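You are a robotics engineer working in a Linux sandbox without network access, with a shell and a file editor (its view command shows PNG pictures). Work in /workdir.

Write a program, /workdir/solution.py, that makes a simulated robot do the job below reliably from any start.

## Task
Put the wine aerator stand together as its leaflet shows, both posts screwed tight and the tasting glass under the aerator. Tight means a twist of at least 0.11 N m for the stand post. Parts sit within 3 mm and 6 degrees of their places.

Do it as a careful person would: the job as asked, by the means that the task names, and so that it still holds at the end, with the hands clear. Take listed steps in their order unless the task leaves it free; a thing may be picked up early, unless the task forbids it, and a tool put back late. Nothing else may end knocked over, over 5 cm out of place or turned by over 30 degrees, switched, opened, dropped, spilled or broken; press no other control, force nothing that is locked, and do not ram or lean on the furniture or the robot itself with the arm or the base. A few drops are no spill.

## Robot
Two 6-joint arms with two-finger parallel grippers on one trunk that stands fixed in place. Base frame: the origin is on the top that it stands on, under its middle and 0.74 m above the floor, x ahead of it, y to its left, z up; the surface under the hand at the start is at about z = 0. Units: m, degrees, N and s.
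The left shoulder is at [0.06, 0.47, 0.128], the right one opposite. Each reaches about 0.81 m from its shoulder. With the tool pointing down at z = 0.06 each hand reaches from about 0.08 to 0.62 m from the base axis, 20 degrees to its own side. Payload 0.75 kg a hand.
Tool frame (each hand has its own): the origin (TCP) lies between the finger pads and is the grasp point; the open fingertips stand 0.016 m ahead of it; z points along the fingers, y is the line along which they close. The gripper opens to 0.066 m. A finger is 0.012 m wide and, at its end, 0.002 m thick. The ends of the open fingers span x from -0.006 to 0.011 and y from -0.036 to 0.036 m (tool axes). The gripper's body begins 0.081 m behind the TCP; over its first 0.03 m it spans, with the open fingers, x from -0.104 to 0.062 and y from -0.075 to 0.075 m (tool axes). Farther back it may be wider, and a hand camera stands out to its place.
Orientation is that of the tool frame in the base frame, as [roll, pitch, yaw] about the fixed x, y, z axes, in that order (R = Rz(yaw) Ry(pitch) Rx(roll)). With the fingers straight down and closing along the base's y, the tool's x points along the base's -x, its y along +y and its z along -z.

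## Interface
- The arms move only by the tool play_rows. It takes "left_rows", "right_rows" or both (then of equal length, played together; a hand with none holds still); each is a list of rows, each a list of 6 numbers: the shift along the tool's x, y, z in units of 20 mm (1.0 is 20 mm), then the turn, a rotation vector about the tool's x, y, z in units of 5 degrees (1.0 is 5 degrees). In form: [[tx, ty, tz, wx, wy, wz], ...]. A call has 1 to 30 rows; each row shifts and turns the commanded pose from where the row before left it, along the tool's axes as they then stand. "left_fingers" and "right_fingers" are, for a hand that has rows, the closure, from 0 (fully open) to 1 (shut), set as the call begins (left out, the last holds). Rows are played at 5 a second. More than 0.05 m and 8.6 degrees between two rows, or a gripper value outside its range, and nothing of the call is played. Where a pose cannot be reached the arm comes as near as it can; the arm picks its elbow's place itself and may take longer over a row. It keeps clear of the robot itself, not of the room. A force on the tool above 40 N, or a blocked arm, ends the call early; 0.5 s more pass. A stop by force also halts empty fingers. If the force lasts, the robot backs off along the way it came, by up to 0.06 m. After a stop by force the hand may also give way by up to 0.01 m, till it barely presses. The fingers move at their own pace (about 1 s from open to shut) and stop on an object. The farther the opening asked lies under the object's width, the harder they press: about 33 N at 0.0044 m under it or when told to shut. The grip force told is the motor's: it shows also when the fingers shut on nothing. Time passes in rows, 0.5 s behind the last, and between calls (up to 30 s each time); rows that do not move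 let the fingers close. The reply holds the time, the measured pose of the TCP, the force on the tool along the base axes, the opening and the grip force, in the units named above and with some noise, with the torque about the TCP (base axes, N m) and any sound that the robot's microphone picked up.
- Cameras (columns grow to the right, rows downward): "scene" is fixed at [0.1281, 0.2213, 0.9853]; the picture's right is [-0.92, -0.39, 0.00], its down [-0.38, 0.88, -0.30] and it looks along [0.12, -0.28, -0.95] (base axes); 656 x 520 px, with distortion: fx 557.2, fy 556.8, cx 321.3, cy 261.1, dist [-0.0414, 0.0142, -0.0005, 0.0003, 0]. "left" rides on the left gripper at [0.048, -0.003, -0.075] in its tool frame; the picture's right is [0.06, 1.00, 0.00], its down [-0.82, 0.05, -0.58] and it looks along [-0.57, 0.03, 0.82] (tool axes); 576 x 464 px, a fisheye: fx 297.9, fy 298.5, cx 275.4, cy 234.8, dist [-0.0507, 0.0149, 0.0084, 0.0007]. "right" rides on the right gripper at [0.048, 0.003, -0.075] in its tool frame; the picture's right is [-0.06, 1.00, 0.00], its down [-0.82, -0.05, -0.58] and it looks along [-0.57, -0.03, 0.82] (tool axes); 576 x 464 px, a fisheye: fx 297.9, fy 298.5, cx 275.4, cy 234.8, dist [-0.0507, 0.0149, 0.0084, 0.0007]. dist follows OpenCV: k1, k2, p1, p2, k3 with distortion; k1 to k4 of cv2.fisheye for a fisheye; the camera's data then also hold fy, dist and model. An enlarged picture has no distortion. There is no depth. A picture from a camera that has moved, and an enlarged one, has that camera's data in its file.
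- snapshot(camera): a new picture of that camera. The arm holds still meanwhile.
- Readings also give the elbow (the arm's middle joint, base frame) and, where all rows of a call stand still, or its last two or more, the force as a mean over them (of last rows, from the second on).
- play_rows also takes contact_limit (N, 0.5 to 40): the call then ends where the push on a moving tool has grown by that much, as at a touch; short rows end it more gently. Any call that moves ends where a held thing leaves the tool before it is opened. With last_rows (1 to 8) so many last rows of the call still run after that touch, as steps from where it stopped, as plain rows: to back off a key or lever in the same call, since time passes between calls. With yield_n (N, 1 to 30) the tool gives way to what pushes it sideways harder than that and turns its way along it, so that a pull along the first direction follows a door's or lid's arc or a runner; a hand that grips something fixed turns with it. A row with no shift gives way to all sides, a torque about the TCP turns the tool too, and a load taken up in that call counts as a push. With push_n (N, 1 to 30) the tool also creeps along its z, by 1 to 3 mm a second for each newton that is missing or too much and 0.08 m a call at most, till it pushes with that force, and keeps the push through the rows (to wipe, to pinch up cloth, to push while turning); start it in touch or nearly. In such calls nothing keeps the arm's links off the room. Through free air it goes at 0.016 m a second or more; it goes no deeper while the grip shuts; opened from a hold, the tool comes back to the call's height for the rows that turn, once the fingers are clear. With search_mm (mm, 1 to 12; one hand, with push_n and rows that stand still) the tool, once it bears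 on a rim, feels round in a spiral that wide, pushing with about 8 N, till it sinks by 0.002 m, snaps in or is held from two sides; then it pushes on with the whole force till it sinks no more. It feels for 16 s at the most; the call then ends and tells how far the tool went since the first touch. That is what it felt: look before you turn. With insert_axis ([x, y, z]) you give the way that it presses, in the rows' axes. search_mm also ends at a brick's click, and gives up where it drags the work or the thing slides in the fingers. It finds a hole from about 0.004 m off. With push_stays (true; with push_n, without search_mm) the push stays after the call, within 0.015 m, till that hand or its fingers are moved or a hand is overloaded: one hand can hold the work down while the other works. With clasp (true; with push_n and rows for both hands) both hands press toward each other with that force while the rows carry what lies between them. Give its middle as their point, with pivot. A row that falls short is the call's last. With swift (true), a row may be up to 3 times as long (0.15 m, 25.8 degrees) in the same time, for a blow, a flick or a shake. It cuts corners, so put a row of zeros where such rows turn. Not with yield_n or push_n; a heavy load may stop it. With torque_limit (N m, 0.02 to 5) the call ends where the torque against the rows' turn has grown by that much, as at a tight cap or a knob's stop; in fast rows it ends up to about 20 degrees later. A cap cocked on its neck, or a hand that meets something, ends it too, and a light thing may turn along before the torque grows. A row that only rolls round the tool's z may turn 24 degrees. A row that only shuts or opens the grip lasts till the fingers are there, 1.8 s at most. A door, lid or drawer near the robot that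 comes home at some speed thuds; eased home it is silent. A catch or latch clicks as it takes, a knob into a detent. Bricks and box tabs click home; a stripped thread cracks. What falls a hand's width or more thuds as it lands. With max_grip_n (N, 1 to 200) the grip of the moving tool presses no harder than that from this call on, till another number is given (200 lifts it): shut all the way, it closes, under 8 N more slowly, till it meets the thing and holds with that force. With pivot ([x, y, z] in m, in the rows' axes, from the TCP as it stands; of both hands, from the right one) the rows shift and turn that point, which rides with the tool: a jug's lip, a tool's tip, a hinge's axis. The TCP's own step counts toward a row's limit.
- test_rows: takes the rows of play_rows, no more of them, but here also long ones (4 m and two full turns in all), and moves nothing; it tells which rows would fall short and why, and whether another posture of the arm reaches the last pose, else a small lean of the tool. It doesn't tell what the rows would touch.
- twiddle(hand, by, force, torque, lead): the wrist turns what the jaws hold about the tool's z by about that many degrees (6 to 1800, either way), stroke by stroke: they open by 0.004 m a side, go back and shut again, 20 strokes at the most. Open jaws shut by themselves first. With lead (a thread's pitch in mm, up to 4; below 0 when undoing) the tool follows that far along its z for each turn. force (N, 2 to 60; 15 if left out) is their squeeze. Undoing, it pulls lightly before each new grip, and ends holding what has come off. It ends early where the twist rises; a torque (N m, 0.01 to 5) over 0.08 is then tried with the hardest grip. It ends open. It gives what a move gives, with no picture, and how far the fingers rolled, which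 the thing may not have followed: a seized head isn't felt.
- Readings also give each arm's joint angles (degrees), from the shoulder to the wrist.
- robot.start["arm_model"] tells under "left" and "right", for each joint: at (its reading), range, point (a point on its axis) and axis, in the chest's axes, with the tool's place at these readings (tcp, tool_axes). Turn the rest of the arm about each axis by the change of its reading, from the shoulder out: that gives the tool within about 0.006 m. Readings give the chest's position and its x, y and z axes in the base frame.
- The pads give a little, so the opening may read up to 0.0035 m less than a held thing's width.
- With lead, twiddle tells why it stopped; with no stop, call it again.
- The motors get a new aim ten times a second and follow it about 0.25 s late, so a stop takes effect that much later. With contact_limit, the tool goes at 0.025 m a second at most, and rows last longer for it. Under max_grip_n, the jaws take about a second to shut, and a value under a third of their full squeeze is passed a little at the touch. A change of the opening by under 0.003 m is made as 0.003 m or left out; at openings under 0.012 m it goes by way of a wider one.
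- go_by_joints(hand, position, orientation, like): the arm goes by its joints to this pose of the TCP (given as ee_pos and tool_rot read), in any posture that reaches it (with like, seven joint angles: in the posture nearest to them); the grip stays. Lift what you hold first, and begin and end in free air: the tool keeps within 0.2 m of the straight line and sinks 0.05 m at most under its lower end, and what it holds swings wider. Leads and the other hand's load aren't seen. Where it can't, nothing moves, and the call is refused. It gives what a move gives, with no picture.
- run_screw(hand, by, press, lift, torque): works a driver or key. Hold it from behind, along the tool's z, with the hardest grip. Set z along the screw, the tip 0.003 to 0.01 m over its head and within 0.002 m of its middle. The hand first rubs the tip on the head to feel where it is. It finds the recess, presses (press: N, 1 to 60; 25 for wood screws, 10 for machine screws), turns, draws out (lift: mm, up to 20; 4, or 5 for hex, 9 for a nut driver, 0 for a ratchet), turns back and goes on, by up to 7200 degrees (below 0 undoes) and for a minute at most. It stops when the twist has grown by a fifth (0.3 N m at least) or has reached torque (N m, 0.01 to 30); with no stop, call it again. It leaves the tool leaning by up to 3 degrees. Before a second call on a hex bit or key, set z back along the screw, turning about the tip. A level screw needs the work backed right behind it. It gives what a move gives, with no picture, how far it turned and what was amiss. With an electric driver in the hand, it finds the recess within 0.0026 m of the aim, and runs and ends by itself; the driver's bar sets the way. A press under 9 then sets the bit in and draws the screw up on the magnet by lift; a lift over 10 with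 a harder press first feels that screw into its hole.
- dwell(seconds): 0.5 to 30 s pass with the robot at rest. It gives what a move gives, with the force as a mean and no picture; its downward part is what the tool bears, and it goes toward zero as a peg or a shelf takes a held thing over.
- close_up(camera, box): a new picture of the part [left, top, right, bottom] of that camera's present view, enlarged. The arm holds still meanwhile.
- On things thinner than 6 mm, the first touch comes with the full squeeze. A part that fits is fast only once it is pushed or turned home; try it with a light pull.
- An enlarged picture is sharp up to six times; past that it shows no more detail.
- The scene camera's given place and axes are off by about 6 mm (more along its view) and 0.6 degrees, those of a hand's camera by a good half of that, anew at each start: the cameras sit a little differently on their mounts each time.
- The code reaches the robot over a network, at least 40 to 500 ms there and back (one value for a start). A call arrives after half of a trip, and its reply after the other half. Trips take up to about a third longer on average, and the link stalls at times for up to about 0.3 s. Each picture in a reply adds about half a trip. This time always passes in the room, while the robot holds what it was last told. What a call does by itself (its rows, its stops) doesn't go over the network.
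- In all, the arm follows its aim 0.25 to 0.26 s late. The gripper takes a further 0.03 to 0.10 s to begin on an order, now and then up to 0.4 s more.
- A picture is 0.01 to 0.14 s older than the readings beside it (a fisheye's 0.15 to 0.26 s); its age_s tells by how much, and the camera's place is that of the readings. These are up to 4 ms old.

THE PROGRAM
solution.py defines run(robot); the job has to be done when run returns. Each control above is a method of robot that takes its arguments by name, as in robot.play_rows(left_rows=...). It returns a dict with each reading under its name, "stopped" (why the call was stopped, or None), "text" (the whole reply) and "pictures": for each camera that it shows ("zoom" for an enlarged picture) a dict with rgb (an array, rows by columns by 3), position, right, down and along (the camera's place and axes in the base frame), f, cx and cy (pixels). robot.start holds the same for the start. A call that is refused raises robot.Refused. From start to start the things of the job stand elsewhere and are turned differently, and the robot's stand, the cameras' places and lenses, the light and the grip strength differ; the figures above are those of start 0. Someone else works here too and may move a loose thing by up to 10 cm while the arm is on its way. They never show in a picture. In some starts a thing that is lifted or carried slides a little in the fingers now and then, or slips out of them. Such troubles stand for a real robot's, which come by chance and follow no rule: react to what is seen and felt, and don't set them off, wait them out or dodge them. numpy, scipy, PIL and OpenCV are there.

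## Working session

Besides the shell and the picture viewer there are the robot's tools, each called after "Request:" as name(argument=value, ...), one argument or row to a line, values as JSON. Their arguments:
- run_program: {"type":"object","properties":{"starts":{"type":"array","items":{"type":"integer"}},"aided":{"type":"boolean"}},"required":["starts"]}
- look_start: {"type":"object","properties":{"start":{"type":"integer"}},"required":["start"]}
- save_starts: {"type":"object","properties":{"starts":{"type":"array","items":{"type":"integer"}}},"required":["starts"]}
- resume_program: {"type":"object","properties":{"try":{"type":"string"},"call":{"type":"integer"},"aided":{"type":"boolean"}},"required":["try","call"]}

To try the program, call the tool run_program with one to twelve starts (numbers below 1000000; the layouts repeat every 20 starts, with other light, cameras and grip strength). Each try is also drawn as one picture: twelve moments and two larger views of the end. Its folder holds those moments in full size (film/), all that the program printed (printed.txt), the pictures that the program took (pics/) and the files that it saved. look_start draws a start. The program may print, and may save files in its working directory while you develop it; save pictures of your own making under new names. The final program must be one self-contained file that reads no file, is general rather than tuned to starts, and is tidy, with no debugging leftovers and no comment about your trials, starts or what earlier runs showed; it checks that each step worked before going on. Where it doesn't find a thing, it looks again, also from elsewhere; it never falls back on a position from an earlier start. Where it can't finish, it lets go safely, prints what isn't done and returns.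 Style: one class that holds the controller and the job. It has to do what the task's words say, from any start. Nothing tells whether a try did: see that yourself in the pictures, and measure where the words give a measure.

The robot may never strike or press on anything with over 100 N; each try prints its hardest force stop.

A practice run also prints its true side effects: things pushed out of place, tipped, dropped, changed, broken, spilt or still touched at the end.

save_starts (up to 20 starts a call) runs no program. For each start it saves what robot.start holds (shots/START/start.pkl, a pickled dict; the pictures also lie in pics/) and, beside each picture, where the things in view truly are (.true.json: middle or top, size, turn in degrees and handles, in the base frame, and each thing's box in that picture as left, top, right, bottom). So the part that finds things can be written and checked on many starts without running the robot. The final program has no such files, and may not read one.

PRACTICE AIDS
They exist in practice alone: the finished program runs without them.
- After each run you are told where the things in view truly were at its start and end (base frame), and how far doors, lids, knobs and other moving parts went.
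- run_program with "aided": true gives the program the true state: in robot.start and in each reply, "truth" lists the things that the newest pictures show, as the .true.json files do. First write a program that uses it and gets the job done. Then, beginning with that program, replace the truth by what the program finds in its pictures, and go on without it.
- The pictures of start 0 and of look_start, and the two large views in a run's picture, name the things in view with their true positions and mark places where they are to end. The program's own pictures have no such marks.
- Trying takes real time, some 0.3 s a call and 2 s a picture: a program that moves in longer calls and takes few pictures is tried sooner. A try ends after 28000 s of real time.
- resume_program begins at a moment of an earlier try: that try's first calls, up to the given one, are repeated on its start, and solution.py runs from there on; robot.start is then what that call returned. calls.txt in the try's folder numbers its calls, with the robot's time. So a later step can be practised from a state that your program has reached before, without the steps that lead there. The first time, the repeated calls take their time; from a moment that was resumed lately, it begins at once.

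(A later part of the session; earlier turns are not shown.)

```bash
cd /workdir; cat src/50_finding.py src/55_grasps.py
```

```text
# ---------------------------------------------------------------- finding things

def find_board(view):
    """The work board's pose from an overview: the rectangle with most green inside its border and least outside."""
    smooth = cv2.GaussianBlur(view.rgb, (0, 0), 1.5)
    redness = np.log((smooth[..., 0] + 8) / (smooth[..., 1] + 8))
    lit = smooth[..., 1] > 40
    green = np.clip((np.percentile(redness[lit], 3) + 0.12 - redness) / 0.04, 0, 1) * lit
    shape = SHAPES["board"]
    border = slab_outline(shape, np.array([0, 0, 1.0]))[::2]
    shifts = np.mgrid[0.15:0.55:0.008, -0.2:0.2:0.008, 0:1].reshape(3, -1).T
    best = (-1, None)
    for angle in np.radians(np.arange(-12, 13, 2)):
        inner, outer = (sample(green, project(view, shifts[:, None] + apply(spun(angle), border[:, 0] + k * border[:, 2])))
                        for k in (-0.01, 0.01))
        score = (inner - outer).mean(1)
        if score.max() > best[0]:
            best = score.max(), frame(shifts[score.argmax()]) @ spun(angle)
    return fit([view], outliner([(shape, np.eye(4))]), best[1], spread(0.005, 0, 0, 1))


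def ground_height(floors, points):
    """The height of the table, or of the uppermost of the plates that lie on it, under each point."""
    heights = np.zeros(points.shape[:-1])
    for floor in floors:
        over = np.all(np.abs(apply(inverse(floor.pose), points)[..., :2]) < floor.shape.half, -1)
        heights[over] = floor.pose[2, 3] + floor.shape.height
    return heights


def grounded(shape, pose, floors):
    """The pose raised or lowered until the shape touches the ground."""
    points = apply(pose, surface_points(shape))
    return raised(pose, np.max(ground_height(floors, points) - points[:, 2]))


def corners_in(view, points):
    return np.int32(np.clip(project(view, points), -5000, 5000))


def patch_mask(view, pose, low, high):
    """Marks the pixels that show a level rectangle."""
    corners = [(low[0], low[1], 0), (high[0], low[1], 0), (high[0], high[1], 0), (low[0], high[1], 0)]
    border = apply(pose, np.vstack([np.linspace(a, b, 40) for a, b in zip(corners, corners[1:] + corners[:1])]))
    return cv2.fillPoly(np.zeros(view.usable.shape, np.uint8), [corners_in(view, border)], 1)


def strangeness(shades, colours):
    """How many standard deviations each pixel's shade is away from what most of the colours are like."""
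    def squared(values):
        return np.sum((values - mean) @ np.linalg.inv(scatter) * (values - mean), -1)

    mean, scatter = np.median(colours, 0), np.eye(3) * 0.03 ** 2 + 0.3 ** 2
    for _ in range(4):
        typical = colours[squared(colours) <= np.percentile(squared(colours), 72)]
        mean, scatter = typical.mean(0), 1.8 * np.cov(typical.T) + np.eye(3) * 0.008 ** 2 + 0.07 ** 2
    return np.sqrt(squared(shades))


def clues(view, floors, ground, unexplained):
    """For each pixel, from 0 to 1: how little it looks like the ground behind it, and how red it is."""
    shades = np.log(cv2.GaussianBlur(view.rgb, (0, 0), 1.0) + 10)
    levels, rim, brush = np.zeros(view.usable.shape), np.zeros(view.usable.shape, bool), np.ones((5, 5))
    for floor in floors:
        top, foot = (patch_mask(view, raised(floor.pose, z), -floor.shape.half, floor.shape.half)
                     for z in (floor.shape.height, 0))
        levels[top > 0] = floor.pose[2, 3] + floor.shape.height
        rim |= cv2.dilate(top | foot, brush) > cv2.erode(top, brush)
    pixels, strange = project(view, ground), np.full(levels.shape, 99.0)
    for level in np.unique(ground[..., 2]):
        colours = sample(shades, pixels[(ground[..., 2] == level) & (sample(unexplained, pixels) > 0.99)])
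        if len(colours) > 100:
            strange[levels == level] = strangeness(shades[levels == level], colours)
    odd, red = ~rim * (strange - 2) / 2.5, (shades[..., 0] - shades[..., 1] - 0.45) / 0.2
    return np.float32(np.clip(np.dstack([odd, red]), 0, 1))


def vote(views, floors, bodies):
    """For each cell of the work area, layer by layer above the ground, how much of each clue the views see there.

    What shows one of the known bodies, or lies beyond the work area, has no say.
    """
    ground = WORK_AREA + ground_height(floors, WORK_AREA)[..., None] * (0, 0, 1)
    cells = ground + np.arange(0.5, 30)[:, None, None, None] * (0, 0, CELL)
    known = [apply(pose, surface_points(shape)) for shape, pose in bodies
             if shape.reach < 0.35 and shape is not SHAPES["base"]]
    filled, weights = 0, 0.3
    for view in views:
        unexplained = view.usable * patch_mask(view, np.eye(4), (-0.01, -0.55), (floors[0].pose[0, 3] + 0.175, 0.55))
        for points in known:
            ahead = points[unit(apply(inverse(view.pose), points))[:, 2] > 0.3]
            if len(ahead):
                cv2.fillConvexPoly(unexplained, cv2.convexHull(corners_in(view, ahead)), 0)
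        unexplained, pixels = cv2.erode(unexplained, np.ones((5, 5))), project(view, cells)
        weight = sample(unexplained, pixels) * 0.06 / np.sum((cells - view.pose[:3, 3]) ** 2, -1).clip(0.02, 0.2)
        filled = filled + weight[..., None] * sample(clues(view, floors, ground, unexplained), pixels)
        weights = weights + weight
    return np.float32(filled / weights[..., None])


def overlap(points, bodies):
    """The greatest share of the points that lies within one of the bodies."""
    shares = [distance_to(shape, apply(inverse(pose), points)) <= 0 if shape.round
              else is_solid(shape, apply(inverse(pose), points)) for shape, pose in bodies]
    return np.mean(shares, 1).max()


def guesses(shape, tilt, perch, filled, floors, bodies, count):
    """Poses with this tilt and height over the ground at which the shape covers much that is filled, and no body."""
    surface = surface_points(shape)
    probes = np.random.default_rng(0).uniform(-0.02, 0.02, (6000, 3)) + np.resize(surface, (6000, 3))
    distances = distance_to(shape, probes)
    inside = probes[distances <= 0 if shape.round else is_solid(shape, probes)][:120]
    around = probes[(distances > 0.003) & (distances < 0.018)][:200]
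    pad = int(shape.reach / CELL) + 6
    windows = sliding_window_view(np.pad(filled, ((0, 0), (pad, pad), (pad, pad))), filled.shape[1:], (1, 2))
    found = []
    for heading in [0] if shape.round and tilt % 180 == 0 else range(0, 360 if tilt else 180, 15):
        turn = spun(np.radians(heading)) @ frame(rotvec=(0, np.radians(tilt), 0)) @ frame((0, 0, -shape.height / 2))
        turn = raised(turn, perch - apply(turn, surface)[:, 2].min())
        means = []
        for points in apply(turn, inside), apply(turn, around):
            x, y, z = np.int32(np.floor(points / CELL + (pad + 0.5, pad + 0.5, 0))).T
            keep = (z >= 0) & (z < len(filled))
            means.append(windows[z[keep], x[keep], y[keep]].mean(0))
        score = means[0] - 0.7 * means[1]
        peaks = (score == cv2.dilate(score, np.ones((9, 9)))) & (score > 0.02)
        found += [(value, frame(place) @ turn) for value, place in zip(score[peaks], WORK_AREA[peaks])]
    chosen = []
    for _, pose in sorted(found, key=lambda item: -item[0])[:300]:
        pose = raised(grounded(shape, pose, floors), perch)
        if all(mismatch(shape, pose, other) > 0.4 * shape.reach for other in chosen) \
                and overlap(apply(pose, inside), bodies) < 0.12:
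            chosen.append(pose)
            if len(chosen) == count:
                break
    return chosen


def mismatch(shape, pose, other):
    """How far the ends of a shape lie apart in two poses."""
    if shape.round:
        ends = np.array([(0, 0, 0), (0, 0, max(shape.height, shape.radius))])
        return np.linalg.norm(apply(pose, ends) - apply(other, ends), axis=1).max()
    ends = np.array([(0, side * shape.half[1], shape.height / 2) for side in (1, -1)])
    return min(np.linalg.norm(apply(pose, ends) - apply(other, order), axis=1).max() for order in (ends, ends[::-1]))


def middle(thing, pose=None):
    return apply(thing.pose if pose is None else pose, (0, 0, thing.shape.height / 2))


def nearest(views, point, count):
    """The views that show a point from closest by."""
    return sorted(views, key=lambda view: np.linalg.norm(view.pose[:3, 3] - point)
                  - sample(view.usable, project(view, point[None]))[0])[:count]


def is_plumb(pose):
    return abs(pose[2, 2]) > 0.997


def levelled(pose, pivot):
    """The pose turned about a pivot until its z axis is plumb."""
    axis = pose[:3, 2]
    turn = np.cross(axis, (0, 0, np.sign(axis[2])))
    return displaced(pose, np.r_[0, 0, 0, unit(turn) * np.arcsin(np.linalg.norm(turn))], pivot)


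# ---------------------------------------------------------------- grasps

def opening_for(thing):
    return min(HOLDS[thing.kind][0] + 0.018, OPEN)


def has_hold(arm, thing):
    return abs(arm.gap + 0.0015 - HOLDS[thing.kind][0]) < 0.004


def touches_pads(shape, grip, gap):
    """Whether a shape that lies so in the tool frame reaches both fingers' pads."""
    pads = on_fingers([(3, 0, z) for z in range(-8, 17, 4)], gap)
    return all(distance_to(shape, apply(inverse(grip), pad)).min() < 0.002 for pad in pads)


def symmetries(shape):
    return np.array([spun(angle) for angle in np.radians(np.arange(0, 360, 5 if shape.round else 180))])


def holds_of(thing):
    """The ways to hold a thing, as tool poses in its frame, and what speaks against each. Glass is best seen from above."""
    spots = [(0, 0), *SPARE_SPOTS.get(thing.kind, [])]
    ways = [(shift, lift, lean, roll) for shift, lift in spots for lean in range(0, 181, 10) for roll in (0, np.pi)]
    poses = [tool_pose((0, shift, HOLDS[thing.kind][1] + lift), 90, lean) @ spun(roll) @ frame(-PAD)
             for shift, lift, lean, roll in ways]
    shift, lift, lean, _ = np.transpose(ways)
    sideways = 2.0 if thing.kind == "glass" else 0.6
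    return np.array(poses), 8 * np.abs(shift) + 60 * np.abs(lift) + sideways * np.sin(np.radians(lean)) ** 2


def backed_off(thing, pose, tools):
    """The tool poses drawn back along the fingers until these are clear of the thing."""
    points = apply(pose, surface_points(thing.shape))
    depth = np.sum(tools[..., :3, 3] * tools[..., :3, 2], -1) - (tools[..., :3, 2] @ points.T).min(-1)
    out = tools.copy()
    out[..., :3, 3] -= tools[..., :3, 2] * (depth[..., None] + 0.028)
    return out


def clearing(thing, pose, bodies):
    """How high a thing has to rise from a pose to be free of all around it."""
    heights = np.arange(0.034, 0.1, 0.006)
    free = room(np.array([raised(pose, height) for height in heights]), surface_points(thing.shape), bodies) > 0.014
    return heights[free.argmax()]


def awkwardness(joints):
    """What speaks against postures: a stretched arm sticks and slips, and a twisted wrist has little way left."""
    return (np.maximum(0.85 - joints[..., 2], 0) + 0.15 * joints[..., 3] ** 2 + 0.02 * joints[..., 5] ** 2
            + np.maximum(0.6 - joints[..., 4], 0))


def cheapest(costs, count):
    """The indices of the lowest finite costs."""
    return np.argsort(costs)[:min(count, np.isfinite(costs).sum())]


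def grasp_costs(arm, thing, pose, tools, bodies, reserve=0.0):
    """What speaks against taking up or setting down a thing at a pose with the tool so; infinite if it cannot be done."""
    floors = [body for body in bodies if any(body[0] is SHAPES[kind] for kind in ("table", "board", "base"))]
    others = [body for body in bodies if not any(body is floor for floor in floors)]
    back, high = backed_off(thing, pose, tools), raised(tools, clearing(thing, pose, bodies))
    stops = np.array([tools, (tools + back) / 2, back, (tools + high) / 2, high])
    joints = joints_for(arm, stops.reshape(-1, 4, 4)).reshape(len(stops), -1, 6)
    wrist_height = tools[:, 2, 3] - HAND * tools[:, 2, 2]
    costs = np.where(in_range(joints, 20 * reserve).all(0) & (tools[:, 2, 2] < 0.1) & (wrist_height > 0.085),
                     awkwardness(joints).max(0), np.inf)
    gap = opening_for(thing)
    for points, near, least, wanted in ((np.vstack(finger_points(gap)), floors, -0.001, 0.003),
                                        (GRIPPER_BODY, [*floors, (thing.shape, pose)], 0.003, 0.015)):
        left = np.isfinite(costs)
        space = room(tools[left], points, near)
        costs[left] += np.where(space < least + reserve, np.inf, np.maximum(1 - space / wanted, 0))
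    space, least = np.full(len(tools), FAR), 0.0015 + reserve
    for postures in joints:
        left = np.isfinite(costs) & (space > least)
        if left.any():
            space[left] = np.minimum(space[left], arm_room(arm, postures[left], others, gap))
    costs += np.where(space > least, 2 * np.maximum(1 - space / 0.016, 0) ** 2, np.inf)
    return costs + 2 * tools[:, 2, 1] ** 2 + 3 * np.maximum(tools[:, 2, 2] + 0.55, 0)


def grasp_table(arms, thing, pose, bodies, unrest):
    """For each arm and hold, the cost of the best grasp of a thing at a pose, and the tool's pose for it.

    Unrest shuffles the costs, so that a plan that keeps failing gives way to another.
    """
    holds, faults = holds_of(thing)
    tools = pose @ symmetries(thing.shape)[None] @ holds[:, None]
    costs = np.array([grasp_costs(arm, thing, pose, tools.reshape(-1, 4, 4), bodies, 0.002).reshape(tools.shape[:2])
                      for arm in arms])
    rng = np.random.default_rng([unrest, *np.int32(np.abs(pose[:3, 3]) * 100)])
    shuffle = unrest * (rng.uniform(0, 0.3, (len(arms), 1)) + rng.uniform(0, 0.2, costs.shape[:2]))
    return SimpleNamespace(pose=pose, costs=costs.min(2) + faults / 2 + shuffle,
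                           tools=tools[np.arange(len(holds)), costs.argmin(2)])


def first_leg(tables):
    """The first move on the cheapest way from the first table's pose to the last one's: (table, arm, hold), cost."""
    costs = np.array([table.costs.ravel() for table in tables])
    both = costs[:, None] + costs[None]
    legs = both.min(2) + 1.5
    np.fill_diagonal(legs, np.inf)
    remaining = np.r_[np.full(len(tables) - 1, np.inf), 0]
    for _ in range(3):
        remaining = np.minimum(remaining, (legs + remaining).min(1))
    stop = np.argmin(legs[0] + remaining)
    return (tables[stop], *np.unravel_index(both[0, stop].argmin(), tables[0].costs.shape)), (legs[0] + remaining)[stop]


def spare_poses(thing, board, bodies):
    """Poses on free patches all along the board in which a thing can be set down, to be taken up again another way."""
    bands = np.mgrid[-0.12:0.1:0.01, -0.315:0.315:0.01, 0:1].T.reshape(-1, 3)
    spots = apply(board.pose, bands + (0, 0, SHAPES["board"].height))
    standing = [(shape, pose) for shape, pose in bodies if shape is not SHAPES["board"] and shape is not SHAPES["table"]]
    space = np.min([distance_to(shape, apply(inverse(pose), spots + (0, 0, z)))
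                    for shape, pose in standing for z in (0.01, 0.07)], 0).clip(0, FAR) - 0.02 * spots[:, 0]
    best = [band[space[band].argmax()] for band in np.array_split(np.arange(len(spots)), 7)]
    turns = [] if thing.kind == "aerator" else [np.eye(4)] if thing.shape.round else [np.eye(4), spun(np.pi / 2)]
    least, tilt = HALFWAY.get(thing.kind, (np.inf, 0))
    if tilt_of(thing.pose) >= least:
        turns += [spun(heading) @ frame(rotvec=(0, np.radians(tilt), 0)) for heading in np.arange(6) * np.pi / 3]
    poses = np.array([grounded(thing.shape, frame(spot) @ turn @ frame((0, 0, -thing.shape.height / 2)), [board])
                      for spot in spots[best] for turn in turns])
    return list(poses[room(poses, surface_points(thing.shape), standing) > 0.012])


def rolled(arm, pose, roll):
    """The posture for a tool pose, turned about the fingers until the last joint stands at this angle."""
    for _ in range(3):
        pose = pose @ spun(roll - joints_for(arm, pose)[5])
    return joints_for(arm, pose)
```

```bash
cd /workdir; sed -n 1,370p src/60_controller.py
```

```text
class StandAssembler:
    """Drives both arms and does the job."""

    def __init__(self, robot):
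        self.robot = robot
        self.arms = [make_arm(side, robot.start) for side in ("left", "right")]
        self.things = {}
        self.placed = []
        self.holders = []
        self.first_stud = 0.0
        self.surveys = 0
        self.setbacks = 0
        self.searched = False
        self.trouble = None

    def say(self, *a):  # DBG
        print(f"[{getattr(self.robot, 'n', 0)}]", *(round(float(x), 4 if abs(x) < .1 else 2) if isinstance(x, (float, np.floating)) else x for x in a), file=open("debug.txt", "a"))  # DBG
  # DBG
    # ------------------------------------------------------------ moving

    def take_readings(self, reply):
        for arm in self.arms:
            joints = backward(arm.shoulder, read_pose(reply, arm.side))
            band = np.inf if arm.pressing else friction_band(joints)
            arm.slack = np.clip(arm.slack - (joints - arm.joints), -band, band)
            arm.joints, arm.gap = joints, reply[f"{arm.side}_finger_gap"]
        return reply

    def tool(self, arm):
        return true_tool(arm, arm.joints)

    def play(self, arm, rows, **options):
        if "fingers" in options:
            options[f"{arm.side}_fingers"] = float(np.clip(options.pop("fingers"), 0, 1))
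        return self.take_readings(self.robot.play_rows(**{f"{arm.side}_rows": rows}, **options))

    def follow(self, arm, path, stride, **options):
        """Leads the joints through the path, each command ahead by what the joint's friction swallows."""
        commands = [arm.joints + arm.slack]
        for before, after in zip([arm.joints, *path], path):
            band = friction_band(after)
            lead = np.where(np.abs(after - before) > DEAD_BAND, np.sign(after - before) * band,
                            np.clip(commands[-1] - before, -band, band))
            commands.append(after + lead)
        fine = np.vstack([commands[:1], *(np.linspace(a, b, 9)[1:] for a, b in zip(commands, commands[1:]))])
        way = np.r_[0, np.cumsum(step_sizes(forward(arm.shoulder, fine)[0]) + 1e-9)]
        count = int(1.57 * way[-1] / stride) + 1
        marks = way[-1] * (1 - np.cos(np.linspace(0, np.pi, count + 1))) / 2
        commands = np.column_stack([np.interp(marks, way, column) for column in fine.T])
        for first in range(0, count, 29):
            part = commands[first:first + 30]
            arm.slack = arm.slack + part[-1] - part[0]
            reply = self.play(arm, rows_along(forward(arm.shoulder, part)[0]) + [[0.0] * 6], **options)
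            if reply["stopped"]:
                arm.slack, arm.pressing = np.zeros(6), False
                raise RuntimeError(f"the {arm.side} arm was stopped: {reply['stopped']}")

    def slide(self, arm, goal, stride=0.015):
        """Moves the tool straight to a pose."""
        start = self.tool(arm)
        count = int(step_sizes(np.array([start, goal]))[0] / 0.015) + 1
        path = joints_for(arm, np.array(between(start, goal, count)))
        if not path.any(1).all():
            raise RuntimeError(f"the {arm.side} arm cannot reach far enough")
        self.follow(arm, path, stride)

    def settle(self, arm, goal, point=(0, 0, 0), tolerance=0.0008, slop=0.002):
        """Corrects the tool until a point that rides with it is where the goal puts it; slop is for the height."""
        for _ in range(6):
            tool = self.tool(arm)
            miss = apply(goal, point) - apply(tool, point)
            if np.hypot(*miss[:2]) < tolerance and abs(miss[2]) < slop \
                    and np.linalg.norm(difference(goal, tool)[3:]) < 0.012:
                return
            self.slide(arm, goal)

    def obstacles(self, but=()):
        """Everything to keep off. Until the parts are found, all the space that they may stand in counts."""
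        bodies = [(SHAPES["table"], frame((0.3, 0, -SHAPES["table"].height))), (SHAPES["trunk"], np.eye(4)),
                  *((SHAPES["arm stand"], frame((*arm.shoulder[:2], 0))) for arm in self.arms)]
        if "board" in self.things:
            bodies.append((SHAPES["leaflet"], self.things["board"].pose @ LEAFLET))
        if not self.holders:
            bodies.append((SHAPES["unknown"], frame((0.3, 0, 0))))
        return bodies + self.bodies(but)

    def travel(self, arm, *goals):
        """Takes the arm, and what it holds, through free air to the first posture that it can get to; returns its index."""
        load = [apply(arm.grip, surface_points(arm.held.shape))] if arm.held else []
        for index, goal in enumerate(goals):
            way = route(arm, goal, self.obstacles(but=[arm.held]), load)
            if way is not None:
                for posture in way:
                    self.follow(arm, [posture], 0.025 if arm.held else 0.04)
                return index
        raise RuntimeError(f"the {arm.side} arm has no free way")

    def own_side(self, arm, position, heading=0, lean=0):
        """The posture for a pose that is given for the left arm; mirrored for the right one."""
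        sign = np.sign(arm.shoulder[1])
        return joints_for(arm, tool_pose(np.multiply(position, (1, sign, 1)), sign * heading, lean))

    def park(self, arm):
        goal = self.own_side(arm, PARKED)
        if np.abs(goal - arm.joints).max() > 0.1:
            self.travel(arm, goal)

    def set_gap(self, arm, gap, **options):
        return self.play(arm, [[0.0] * 6] * 3, fingers=1 - gap / OPEN, **options)

    # ------------------------------------------------------------ looking

    def bodies(self, but=()):
        """Everything that is known to be there, as (shape, pose)."""
        for arm in self.arms:
            if arm.held:
                arm.held.pose = self.tool(arm) @ arm.grip
        return [(shape, thing.pose @ place) for thing in self.things.values() if not any(thing is b for b in but)
                for shape, place in thing.members]

    def shoot(self, arm):
        """A picture from the resting hand, placed by what is known of the arm."""
        self.play(arm, [[0.0] * 6])
        view = make_view(self.robot.snapshot(camera=arm.side)["pictures"][arm.side])
        view.arm, view.joints, view.gap, view.frame = arm, arm.joints, arm.gap, view.usable
        return view

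    def calibrate_mount(self, arm, views):
        """Finds out how the camera sits on the gripper from where it sees the fingers."""
        mount = true_mount(arm)
        local = [SimpleNamespace(**{**vars(view), "pose": mount, "usable": view.frame}) for view in views]
        found = fit(local, lambda view, _: finger_outline(view.gap), np.eye(4), np.diag(ERROR_SIZES[3]), mount[:3, 3])
        if found.score > 0.4:
            learn(arm, lambda errors: true_mount(arm, errors), inverse(found.pose) @ mount,
                  found.information / len(views))

    def known(self, *names):
        return [self.things[name] for name in names if name in self.things]

    def missing(self):
        return [name for name in NAMES if name not in self.things and name not in self.placed]

    def due(self):
        return next((name for name in SEATS if name not in self.placed), None)

    def lose(self, name):
        """Gives a thing up, to be searched for; the base takes along what stands on it. Returns the error to raise."""
        for lost in [name, *(self.placed if name == "base" else [])]:
            self.things.pop(lost, None)
        return RuntimeError(f"the {name} is not where it should be")

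    def free_arm(self, point):
        """The empty hand nearest to a point, with the other one out of its way."""
        arm = min(self.arms, key=lambda arm: (bool(arm.held), np.linalg.norm(arm.shoulder - point)))
        self.take_over(arm)
        return arm

    def locate(self, view):
        """Places a hand camera's view by the board and the base in it, and learns the arm's errors from that."""
        def camera(errors):
            return true_camera(arm, view.joints, errors)

        arm = view.arm
        forget_drift(arm, view.joints)
        view.pose, view.usable = camera(arm.errors), view.frame.copy()
        mask_fingers(view, true_mount(arm), view.gap)
        slope = sensitivity(arm, camera)
        marks = self.known("board", "base", *self.placed[:2])
        members = [(shape, thing.pose @ place) for thing in marks for shape, place in thing.members]
        found = fit([view], outliner(members, self.bodies(but=marks)), np.eye(4),
                    np.linalg.cholesky(slope @ arm.covariance @ slope.T), view.pose[:3, 3])
        view.score = found.score
        if found.score > 0.35:
            learn(arm, camera, inverse(found.pose) @ view.pose, found.information)
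            view.pose = camera(arm.errors)
        return view

    def look(self, arm):
        return self.locate(self.shoot(arm))

    def survey(self):
        """Pictures of the whole work area from the empty hands; from other places each time."""
        views, rng = [], np.random.default_rng(self.surveys)
        for arm in self.arms:
            for position, heading, lean in [] if arm.held else SURVEY:
                x, y, turn = rng.uniform(-1, 1, 3) * (0.04, 0.04, 25) * (self.surveys > 0)
                goals = np.array([self.own_side(arm, np.add(position, (x, y, z)), heading + turn, lean)
                                  for z in (0, 0.04, 0.08)])
                goals = goals[in_range(goals) & (arm_room(arm, goals, self.obstacles(), arm.gap) > TRAVEL_ROOM)]
                if len(goals):
                    self.travel(arm, *goals)
                    views.append(self.shoot(arm))
            self.park(arm)
        self.surveys += 1
        return views

    def calibrate(self, views, board_doubt):
        """Learns both arms' errors afresh from the views, and moves the board to where the arms agree that it is."""
        for arm in self.arms:
            sizes = ERROR_SIZES.copy()
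            sizes[0, :2] += board_doubt
            arm.errors, arm.covariance = np.zeros(sizes.shape), np.diag(sizes.ravel() ** 2)
            self.calibrate_mount(arm, [view for view in views if view.arm is arm])
        for view in views:
            self.locate(view)
        for view in views:
            self.locate(view)
        if board_doubt:
            left, right = (arm.errors[0, :2] for arm in self.arms)
            turn = (left[0] - right[0]) / (self.arms[0].shoulder[1] - self.arms[1].shoulder[1])
            board = self.things["board"]
            board.pose = spun(turn) @ frame((*-(left + right) / 2, 0)) @ board.pose

    def inspect(self, arm, target, count, distance=0.09):
        """Up to so many close pictures of a point, from directions as different as the arm can manage."""
        tools = np.array([tool_pose(target, heading, lean) @ spun(np.radians(roll)) @ frame((-0.012, 0, -distance))
                          for heading in range(0, 360, 30) for lean in (0, 20, 40) for roll in (0, 90, 180, 270)
                          if lean or not roll])
        joints = joints_for(arm, tools)
        tools, joints = tools[in_range(joints)], joints[in_range(joints)]
        eyes = (tools @ true_mount(arm))[:, :3, 3]
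        blocked = [is_hidden(target[None] + 0.04 * unit(eye - target), eye, self.bodies())[0] for eye in eyes]
        cost = 0.05 * np.abs(joints - arm.joints).max(1) + np.array(blocked)
        cost[arm_room(arm, joints, self.obstacles(), arm.gap) < TRAVEL_ROOM] = np.inf
        views = []
        while len(views) < count and np.isfinite(cost).any():
            order = cheapest(cost, 6)
            best = order[self.travel(arm, *joints[order])]
            views.append(self.look(arm))
            cost[best] = np.inf
            cost += np.exp(4 * (unit(eyes - target) @ unit(eyes[best] - target) - 1))
        return views

    def refit(self, thing, views, across, up, tilt, start=None):
        """Fits a thing to the views that show it best, given how far it may be off (metres and degrees)."""
        start = thing.pose if start is None else start
        centre = middle(thing, start)
        turn = tilt if thing.shape.round else np.degrees(across / thing.shape.reach)
        return fit(nearest(views, centre, 6), outliner(thing.members, self.bodies(but=[thing])), start,
                   spread(across, up, tilt, turn), centre)

    def candidates(self, name, views, filled, floors, count):
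        """Fits of a thing at its likeliest places, best first; no more are tried once one leaves no doubt."""
        thing, found = make_thing(name.split()[-1], np.eye(4)), []
        sure, rests = RESTS[thing.kind]
        others = [body for body in self.obstacles() if body[0] is not SHAPES["unknown"]]
        if name == self.due() and self.first_stud and "base" in self.things:
            seated = self.refit(thing, views, 0.003, 0.003, 4, self.seat(name))
            found += [seated] * bool(seated.pose[2, 3] > self.seat(name)[2, 3] - 0.004)
        for tilt, perch in rests:
            for pose in guesses(thing.shape, tilt, perch, filled[..., int(name == "aerator")], floors, others, count):
                if found and found[-1].score > sure:
                    return found[-1:]
                doubt = (0.003, 7) if tilt % 180 else (0.0012, 1)
                result = self.refit(thing, views, 0.007, *doubt, pose)
                if result.score > 0.55 * sure:
                    again = self.refit(thing, views, 0.007 if result.score < sure else 0.002, *doubt, result.pose)
                    sunk = (grounded(thing.shape, again.pose, floors) - again.pose)[2, 3]
                    result = again if abs(sunk + perch) < 0.005 else result
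                result.score *= 0.85 if tilt == 180 else 1
                found.append(result)
        return sorted(found, key=lambda result: -result.score)

    def adopt(self, name, pose, views):
        """Takes in a thing that has been found; the base brings along what was put on it."""
        thing = self.things[name] = make_thing(name.split()[-1], pose)
        if is_plumb(pose):
            thing.pose = self.refit(thing, views, 0.001, 0.001, 0, levelled(pose, middle(thing))).pose
        if name == "base":
            thing.pose = thing.pose @ spun(np.pi * (thing.pose[1, 1] < 0))
            for part in self.placed:
                self.things[part] = make_thing(part.split()[-1], self.seat(part))

    def identify(self, views):
        """Takes in the missing things that the views show beyond doubt. Returns the candidates for the others."""
        doubtful = {}
        for count in (3, 5, 12):
            if not self.missing():
                break
            floors = self.known("board", "base")
            filled = vote(views, floors, self.obstacles())
            for name in self.missing():
                found = doubtful[name] = self.candidates(name, views, filled, floors, count)
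                if found and found[0].score > RESTS[name.split()[-1]][0] * (0.85 if count == 12 else 1):
                    self.adopt(name, doubtful.pop(name)[0].pose, views)
        return doubtful

    def track_stand(self, views, across=0.0015):
        """Follows the base, which lies loose, with all that stands on it. False if the views show it to be gone."""
        base, group = self.things["base"], self.known("base", *self.placed)
        members = [(shape, inverse(base.pose) @ thing.pose @ place) for thing in group for shape, place in thing.members]
        outline_of = outliner(members, self.bodies(but=group))
        found = fit(views, outline_of, base.pose, spread(across, 0, 0, 600 * across))
        self.say('stand', found.score, found.count, mm(difference(found.pose, base.pose)))  # DBG
        if found.count < 50:
            return True
        if found.score < 0.42:
            swung = [displaced(base.pose, np.r_[0, 0, 0, 0, 0, turn], apply(base.pose, (0, y, 0)))
                     for y in (-POST_Y, POST_Y) for turn in np.radians([-10, -20, -30]) if found.score < 0.2]
            wide = max((fit(views, outline_of, start, spread(0.006, 0, 0, 4)) for start in [base.pose, *swung]),
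                       key=lambda result: result.score * (result.count > 80))
            if wide.score > 1.2 * found.score: self.say('stand wide', wide.score, wide.count, mm(difference(wide.pose, base.pose)))  # DBG
            found = wide if wide.score * (wide.count > 80) > max(0.19, (1.4 if swung else 1.25) * found.score) else found
        if found.score < 0.13:
            return False
        motion = found.pose @ inverse(base.pose)
        for thing in group[1:]:
            thing.pose = motion @ thing.pose
        base.pose = found.pose
        return True

    def track(self, thing, views, across, up, tilt, start=None):
        """Updates a thing's pose from the views; tells whether they show it there."""
        found = self.refit(thing, views, across, up, tilt, start)
        self.say('track', thing.kind, found.score, found.count, mm(difference(found.pose, thing.pose)))  # DBG
        seen = found.score > 0.62 * RESTS[thing.kind][0]
        if seen:
            thing.pose = found.pose
        return seen

    def track_held(self, arm, view):
        """Finds out how the held thing lies in the fingers, where it can slide down the pads and swing between them."""
        def fit_from(slack, swing=0, drop=0):
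            start = frame(PAD + drop * unit(tool[2, :3] * (-1, 0, -1)), (0, np.radians(swing), 0)) @ frame(-PAD)
            doubt = np.diag([0.0015 * slack, 0.0004, 0.001 * slack, *np.radians([0.7, 2 * slack, 0.7])])
            result = fit([view], outline_of, tool @ start @ arm.grip, np.kron(np.eye(2), tool[:3, :3]) @ doubt,
                         apply(tool, PAD))
            result.score *= touches_pads(thing.shape, inverse(tool) @ result.pose, arm.gap)
            return result

        def support(result):
            return result.score * min(result.count, 80)

        thing, tool = arm.held, self.tool(arm)
        outline_of = outliner(thing.members, self.bodies(but=[thing]))
        found = fit_from(1)
        for swings in [0], [-45, -30, -15, 15, 30, 45]:
            other = max((fit_from(2, swing, drop) for swing in swings for drop in (0, 0.007, 0.014, 0.021)), key=support)
            self.say('held', found.score, found.count, other.score, other.count, *(mm(np.kron(np.eye(2), tool[:3, :3]).T @ difference(f.pose, tool @ arm.grip)) for f in (found, other)))  # DBG
            if support(other) > 1.15 * support(found):
                found = other
            if found.score > 0.62 * RESTS[thing.kind][0]:
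                arm.grip, thing.pose = inverse(tool) @ found.pose, found.pose
                return True
        return False

    def search(self, views):
        """Finds the missing things in the views, with a closer look at whatever only might be one of them."""
        for name, found in self.identify(views).items():
            for candidate in found[:2]:
                if name not in self.things and candidate.score > 0.17:
                    spot = middle(make_thing(name.split()[-1], candidate.pose))
                    views = views + self.inspect(self.free_arm(spot), spot, 3, 0.14)
                    self.identify(views)

    def take_stock(self):
        """Calibrates the arms on the board and finds everything on it."""
        views = self.survey()
        self.calibrate(views, 0.02)
        self.calibrate(views, 0)
        self.search(views)
        self.calibrate(views, 0)
        for name in list(self.things)[1:]:
            self.track(self.things[name], views, 0.001, 0.001, 0 if is_plumb(self.things[name].pose) else 1)
        self.holders = [(thing.shape, thing.pose) for thing in self.things.values() if thing.kind in ("post", "bridge")]

    def look_again(self):
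        """Goes over the work area anew: confirms what is known, and searches for what is not."""
```

```bash
cd /workdir; sed -n 371,720p src/60_controller.py; cat src/70_run.py
```

```text
        views = [self.locate(view) for view in self.survey()]
        if "base" in self.things and not self.track_stand(views, 0.003):
            self.lose("base")
        for name in sorted(set(self.things) - {"board", "base", *self.placed[:-1]}):
            thing = self.things[name]
            if any(thing is arm.held for arm in self.arms):
                continue
            seen = self.track(thing, views, 0.003, 0.001, 0 if is_plumb(thing.pose) else 3)
            if name in self.placed and not (seen and self.is_seated(name, 0.001)):
                self.placed.remove(name)
            if not seen:
                self.lose(name)
        self.search(views)

    # ------------------------------------------------------------ handling

    def seat(self, name):
        support, height = SEATS[name]
        across = {"first post": self.first_stud, "second post": -self.first_stud}.get(name, 0)
        return self.things[support].pose @ frame((0, across, height))

    def in_seat(self, name):
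        return inverse(self.seat(name)) @ self.things[name].pose

    def is_seated(self, name, margin=0.0):
        """Whether a part, as last seen, sits in its seat."""
        thing, pose = self.things[name], self.in_seat(name)
        gauge = pose[:3, 3] if thing.kind == "post" else middle(thing, pose)
        self.say('SEAT', name, np.r_[gauge[:2], pose[2, 3]] * 1e3, tilt_of(pose), np.degrees(np.arctan2(pose[1, 0], pose[0, 0])))  # DBG
        across, up, tilt = LIMITS.get(thing.kind, (0.005, 0.003, 3))
        return np.hypot(*gauge[:2]) < across + margin and -0.005 < pose[2, 3] < up + margin and tilt_of(pose) < tilt \
            and (thing.shape.round or abs(pose[1, 0]) < 0.05)

    def take_over(self, arm):
        for other in self.arms:
            if other is not arm:
                self.park(other)

    def pick(self, arm, name, tool):
        """Takes up a thing with the tool at about this pose, and lifts it free."""
        thing = self.things[name]
        grip = inverse(tool) @ thing.pose
        self.take_over(arm)
        self.set_gap(arm, opening_for(thing))
        self.travel(arm, joints_for(arm, backed_off(thing, thing.pose, tool)))
        if not self.track(thing, [self.look(arm)], 0.003, 0.0003, 0 if is_plumb(thing.pose) else 2):
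            raise self.lose(name)
        tool, bodies = thing.pose @ inverse(grip), self.obstacles(but=[thing])
        if np.isinf(grasp_costs(arm, thing, thing.pose, tool[None], bodies)[0]):
            raise RuntimeError(f"the {name} cannot be taken that way")
        self.settle(arm, backed_off(thing, thing.pose, tool), PAD, 0.0012, 0.003)
        self.slide(arm, tool, 0.008)
        self.settle(arm, tool, PAD, 0.001, 0.0012)
        self.say('at grasp', mm(difference(self.tool(arm), tool)))  # DBG
        self.set_gap(arm, 0)
        self.say('gap', arm.gap)  # DBG
        if not has_hold(arm, thing):
            self.set_gap(arm, opening_for(thing))
            self.slide(arm, backed_off(thing, thing.pose, tool), 0.008)
            raise self.lose(name)
        height = clearing(thing, thing.pose, bodies)
        arm.held, arm.grip = thing, inverse(self.tool(arm)) @ thing.pose
        arm.grip[1, 3] -= apply(arm.grip, (0, 0, HOLDS[thing.kind][1]))[1]
        self.slide(arm, raised(self.tool(arm), height), 0.008)
        if not self.track_held(arm, self.look(arm)):
            raise RuntimeError(f"the {name} cannot be made out in the fingers")

    def carry(self, arm, poses):
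        """Takes the held thing to above the handiest of these poses; returns that one, turned as the thing will be."""
        self.take_over(arm)
        thing, bodies = arm.held, self.obstacles(but=[arm.held])
        options = [pose @ symmetries(thing.shape) for pose in poses]
        costs = np.array([grasp_costs(arm, thing, turns[0], turns @ inverse(arm.grip), bodies) for turns in options])
        choices = [options[index][costs[index].argmin()] for index in cheapest(costs.min(1), 4)]
        if not choices:
            raise RuntimeError(f"the {thing.kind} cannot be set down the way it is held")
        above = [raised(pose @ inverse(arm.grip), clearing(thing, pose, bodies)) for pose in choices]
        return choices[self.travel(arm, *joints_for(arm, np.array(above)))]

    def offset(self, arm, goal):
        """How far the held thing's foot is from where the tool's goal puts it."""
        return (self.tool(arm) @ arm.grip - goal @ arm.grip)[:3, 3]

    def line_up(self, arm, goal, height):
        """Brings the held thing plumb over its goal. It comes down in even steps, so that no joint has to turn back."""
        for _ in range(4):
            for extra in (0.009, 0.006, 0.003, 0):
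                self.slide(arm, raised(goal, height + extra))
                self.say('  line', self.offset(arm, goal) * 1e3)  # DBG
            if np.hypot(*self.offset(arm, goal)[:2]) < HOLDS[arm.held.kind][3]:
                return

    def lower(self, arm, goal):
        """Lets the held thing down in small steps, until it bears."""
        height = self.offset(arm, goal)[2]
        arm.pressing = True
        for aim in np.linspace(height, -0.003, int(height / 0.003) + 3)[1:]:
            self.slide(arm, raised(goal, aim))
            before, height = height, self.offset(arm, goal)[2]
            self.say('  lower', round(aim * 1e3, 1), self.offset(arm, goal) * 1e3)  # DBG
            if height > aim + 0.0035 and height > before - 0.001:
                return

    def put(self, arm, name):
        """Sets the held part into its seat, and lets go of it once it is seen to sit there."""
        def sight():
            view = self.look(arm)
            if not self.track_stand([view]) and not arm.pressing:
                raise self.lose("base")
            if support != "base":
                self.track(self.things[support], [view], 0.001, 0, 0)
            if not self.track_held(arm, view):
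                raise RuntimeError(f"the {name} cannot be made out in the fingers")
            return self.seat(name) @ turn @ inverse(arm.grip)

        support, depth = SEATS[name][0], HOLDS[arm.held.kind][2]
        for _ in range(3):
            grip = arm.grip
            turn = inverse(self.seat(name)) @ self.carry(arm, [self.seat(name)])
            goal = sight()
            if step_sizes(np.array([grip, arm.grip]))[0] < 0.012:
                break
        for _ in range(12):
            self.slide(arm, raised(goal, depth + 0.012), 0.008)
            arm.pressing = False
            goal = sight()
            self.line_up(arm, goal, depth + 0.002)
            self.lower(arm, goal)
            goal = sight()
            if self.is_seated(name):
                break
        else:
            raise RuntimeError(f"the {name} does not go into its seat")
        self.let_go(arm)
        views = [self.look(arm)]
        if name == "glass":
            views += self.inspect(arm, middle(self.things[name]), 2, 0.11)
        self.track_stand(views)
        if not self.track(self.things[name], views, 0.0015, 0.0007, 1.5):
            raise self.lose(name)

    def set_down(self, arm, poses):
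        """Rests the held thing at one of these poses, and sees how it stays."""
        thing, pose = arm.held, self.carry(arm, poses)
        self.track_held(arm, self.look(arm))
        goal = pose @ inverse(arm.grip)
        self.settle(arm, raised(goal, HOLDS[thing.kind][2] + 0.005), arm.grip[:3, 3], 0.0015)
        self.lower(arm, goal)
        self.let_go(arm)
        expected = frame((middle(thing) - middle(thing, pose)) * (1, 1, 0)) @ pose
        if not self.track(thing, [self.look(arm)], 0.003, 0.001, 0 if is_plumb(pose) else 4, expected):
            self.lose(self.due())

    def let_go(self, arm):
        """Eases off, opens the fingers and draws them back."""
        thing = arm.held
        self.follow(arm, [arm.joints], 0.008)
        thing.pose = self.tool(arm) @ arm.grip
        self.set_gap(arm, opening_for(thing))
        arm.held, arm.pressing = None, False
        self.slide(arm, backed_off(thing, thing.pose, self.tool(arm)), 0.008)

    def resting_places(self, thing):
        poses = spare_poses(thing, self.things["board"], self.obstacles(but=[thing]) + self.holders)
        if thing.kind == "aerator" and "block" in self.things:
            poses.append(raised(self.things["block"].pose, 0.002))
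        return poses

    def fetch(self, name):
        """Takes up a part for its seat or, where no grasp suits both ends, moves it to a place from which one does."""
        thing = self.things[name]
        bodies, unrest = self.obstacles(but=[thing]), int(np.clip(self.setbacks - 1, 0, 4))
        here, there = (grasp_table(self.arms, thing, pose, bodies, unrest) for pose in (thing.pose, self.seat(name)))
        (stop, side, hold), cost = first_leg([here, there])
        if unrest or cost > here.costs.min() + there.costs.min() + 3.2:
            stops = [grasp_table(self.arms, thing, pose, bodies, unrest) for pose in self.resting_places(thing)]
            (stop, side, hold), cost = first_leg([here, *stops, there])
        self.say('PLAN', name, 'LR'[side], 180 - tilt_of(holds_of(thing)[0][hold]), cost, stop is there or (stop.pose[:3, 3], tilt_of(stop.pose)))  # DBG
        if np.isinf(cost):
            self.lose(name)
            raise RuntimeError(f"no hand can take the {name} to its place")
        self.pick(self.arms[side], name, here.tools[side, hold])
        if stop is not there:
            self.set_down(self.arms[side], [stop.pose])

    # ------------------------------------------------------------ screwing

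    def twist(self, arm, degrees, sink):
        """Rolls the tool the tightening way while it sinks. Returns the torque that the wrist is left with."""
        count = int(degrees / 8) + 1
        reply = self.play(arm, [[0.0, 0.0, sink / 0.02 / count, 0.0, 0.0, degrees / 5 / count]] * count)
        arm.slack[5] = FRICTION[5]
        if reply["stopped"]:
            arm.slack = np.zeros(6)
            raise RuntimeError(f"the {arm.side} hand was stopped while turning: {reply['stopped']}")
        return -float(np.dot(reply[f"{arm.side}_ft_torque"], self.tool(arm)[:3, 2]))

    def stroke(self, arm, end, friction):
        """Turns the gripped post until the wrist is at its end. Tells whether the post got tight on the way."""
        twists = [0.0, 0.0]
        while arm.joints[5] < end - 0.1 and np.mean(twists[-3:]) < TIGHT and min(twists[-6:]) < 0.1:
            stiff = twists[-1] > 0.1
            degrees = min(10 if stiff else 30, np.degrees(end - arm.joints[5]))
            twists.append(self.twist(arm, degrees, 0.001 if stiff else PITCH * degrees / 360) - friction)
        self.say('stroke', friction, np.array(twists[2:]))  # DBG
        return np.mean(twists[-3:]) > TIGHT or min(twists[-6:]) > 0.1 and np.mean(twists[-6:]) > 0.13

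    def screw(self, name):
        """Screws down a post that stands on its stud, stroke by stroke, with the wrist's axis on the post's."""
        def grasp():
            return tool_pose(apply(post.pose, (0, 0, SCREW_HEIGHT)))

        def sight():
            view = self.look(arm)
            if not self.track_stand([view], 0.003):
                raise self.lose("base")
            if not self.track(post, [view], 0.001, 0.002, 0.3, self.seat(name)):
                raise self.lose(name)

        post = self.things[name]
        arm = self.free_arm(post.pose[:3, 3])
        rolls = [roll for roll in np.radians(np.arange(-145, 146, 5)) if in_range(rolled(arm, grasp(), roll))]
        if not rolls:
            raise RuntimeError(f"no hand reaches over the {name}")
        self.set_gap(arm, opening_for(post))
        self.travel(arm, rolled(arm, backed_off(post, post.pose, grasp()), rolls[0] + 0.5))
        sight()
        self.slide(arm, true_tool(arm, rolled(arm, grasp(), rolls[0] + 0.5)), 0.008)
        friction = np.mean([self.twist(arm, 10, 0) for _ in range(5)])
        tight_strokes = 0
        for _ in range(10):
            self.follow(arm, [rolled(arm, grasp(), rolls[0])], 0.04)
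            sight()
            if tight_strokes >= (1 if self.in_seat(name)[2, 3] < 0.0023 else 2):
                break
            self.settle(arm, true_tool(arm, rolled(arm, grasp(), rolls[0])), PAD * (0, 0, 1), 0.0008, 0.004)
            self.set_gap(arm, 0)
            tight_strokes += has_hold(arm, post) and self.stroke(arm, rolls[-1], friction)
            self.set_gap(arm, opening_for(post))
        self.follow(arm, [rolled(arm, grasp(), rolls[0] + 0.5)], 0.04)
        self.slide(arm, backed_off(post, post.pose, self.tool(arm)), 0.008)
        if not tight_strokes or not self.is_seated(name):
            raise RuntimeError(f"the {name} does not get tight")
        post.pose = self.seat(name)

    # ------------------------------------------------------------ the job

    def advance(self):
        """Does the next thing that the leaflet asks for, or first looks for what is missing."""
        if not self.holders:
            return self.take_stock()
        self.searched = bool(set(self.missing()) - {"block"}) and not self.searched
        if self.searched:
            return self.look_again()
        name = self.due()
        for needed in "base", name:
            if needed not in self.things:
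                raise RuntimeError(f"the {needed} is nowhere to be seen")
        if not self.first_stud:
            self.first_stud = -np.copysign(POST_Y, self.in_seat(name)[1, 3])
        if not self.is_seated(name) and not any(arm.held for arm in self.arms):
            self.fetch(name)
        for arm in self.arms:
            if arm.held:
                self.put(arm, name)
        if name in self.things and self.is_seated(name):
            if self.things[name].kind == "post":
                self.screw(name)
            self.placed.append(name)
            self.setbacks = 0

    def unload(self, arm, anywhere):
        """Leaves the held part in its seat or on a free patch; it is kept while the base is being searched for."""
        thing, has_base = arm.held, "base" in self.things
        thing.pose = self.tool(arm) @ arm.grip
        if has_base and self.is_seated(self.due()):
            return self.let_go(arm)
        if anywhere:
            self.lower(arm, grounded(thing.shape, thing.pose, self.known("board", "base")) @ inverse(arm.grip))
            return self.let_go(arm)
        for _ in range(2 if has_base else 6):
            lifted = joints_for(arm, raised(self.tool(arm), 0.018))
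            if in_range(lifted):
                self.follow(arm, [lifted], 0.008)
            arm.pressing = False
        if has_base:
            self.track_held(arm, self.look(arm))
            self.set_down(arm, self.resting_places(thing))

    def clear_hands(self, anywhere):
        for arm in sorted(self.arms, key=lambda arm: not arm.held):
            self.play(arm, [[0.0] * 6] * 3)
            if arm.held and arm.gap < 0.006:
                arm.held, arm.pressing = None, False
                self.lose(self.due())
            if arm.held:
                self.unload(arm, anywhere)
            if not arm.held and arm.gap < 0.03:
                self.set_gap(arm, 0.04)
            self.park(arm)

    def attempt(self, step, *arguments):
        """Runs a step, and tells whether it went through."""
        try:
            step(*arguments)
        except (RuntimeError, self.robot.Refused) as error:
            self.trouble = error
            self.say('TROUBLE', error)  # DBG
            return False
        return True

    def recover(self):
        """Brings the hands out of the way. If a held part finds no proper place, it is rested on what is below it."""
        self.setbacks += 1
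        return any(self.attempt(self.clear_hands, anywhere) for anywhere in (False, False, True, True))

    def check_stand(self):
        """Looks the stand over from several sides, and strikes out the parts that are not seen in their seats."""
        centre = apply(self.things["base"].pose, (0, 0, 0.09))
        views = self.inspect(self.free_arm(centre), centre, 3, 0.17)
        self.track_stand(views)
        self.placed = [name for name in self.placed
                       if self.track(self.things[name], views, 0.001, 0.001, 1) and self.is_seated(name, 0.001)]

    def work(self):
        self.things["board"] = make_thing("board", find_board(make_view(self.robot.start["pictures"]["scene"])).pose)
        for _ in range(32):
            if not self.due() or not (self.attempt(self.advance) or self.recover()):
                break
        if not self.due() and self.attempt(self.check_stand):
            self.trouble = "seen out of place at the last look"
        self.recover()
        if any(arm.held for arm in self.arms):
            self.attempt(self.clear_hands, True)
        undone = [name for name in SEATS if name not in self.placed]
        print(f"Not done: {', '.join(undone)} ({self.trouble})." if undone else "The stand is put together.")


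def run(robot):
    StandAssembler(robot).work()
```

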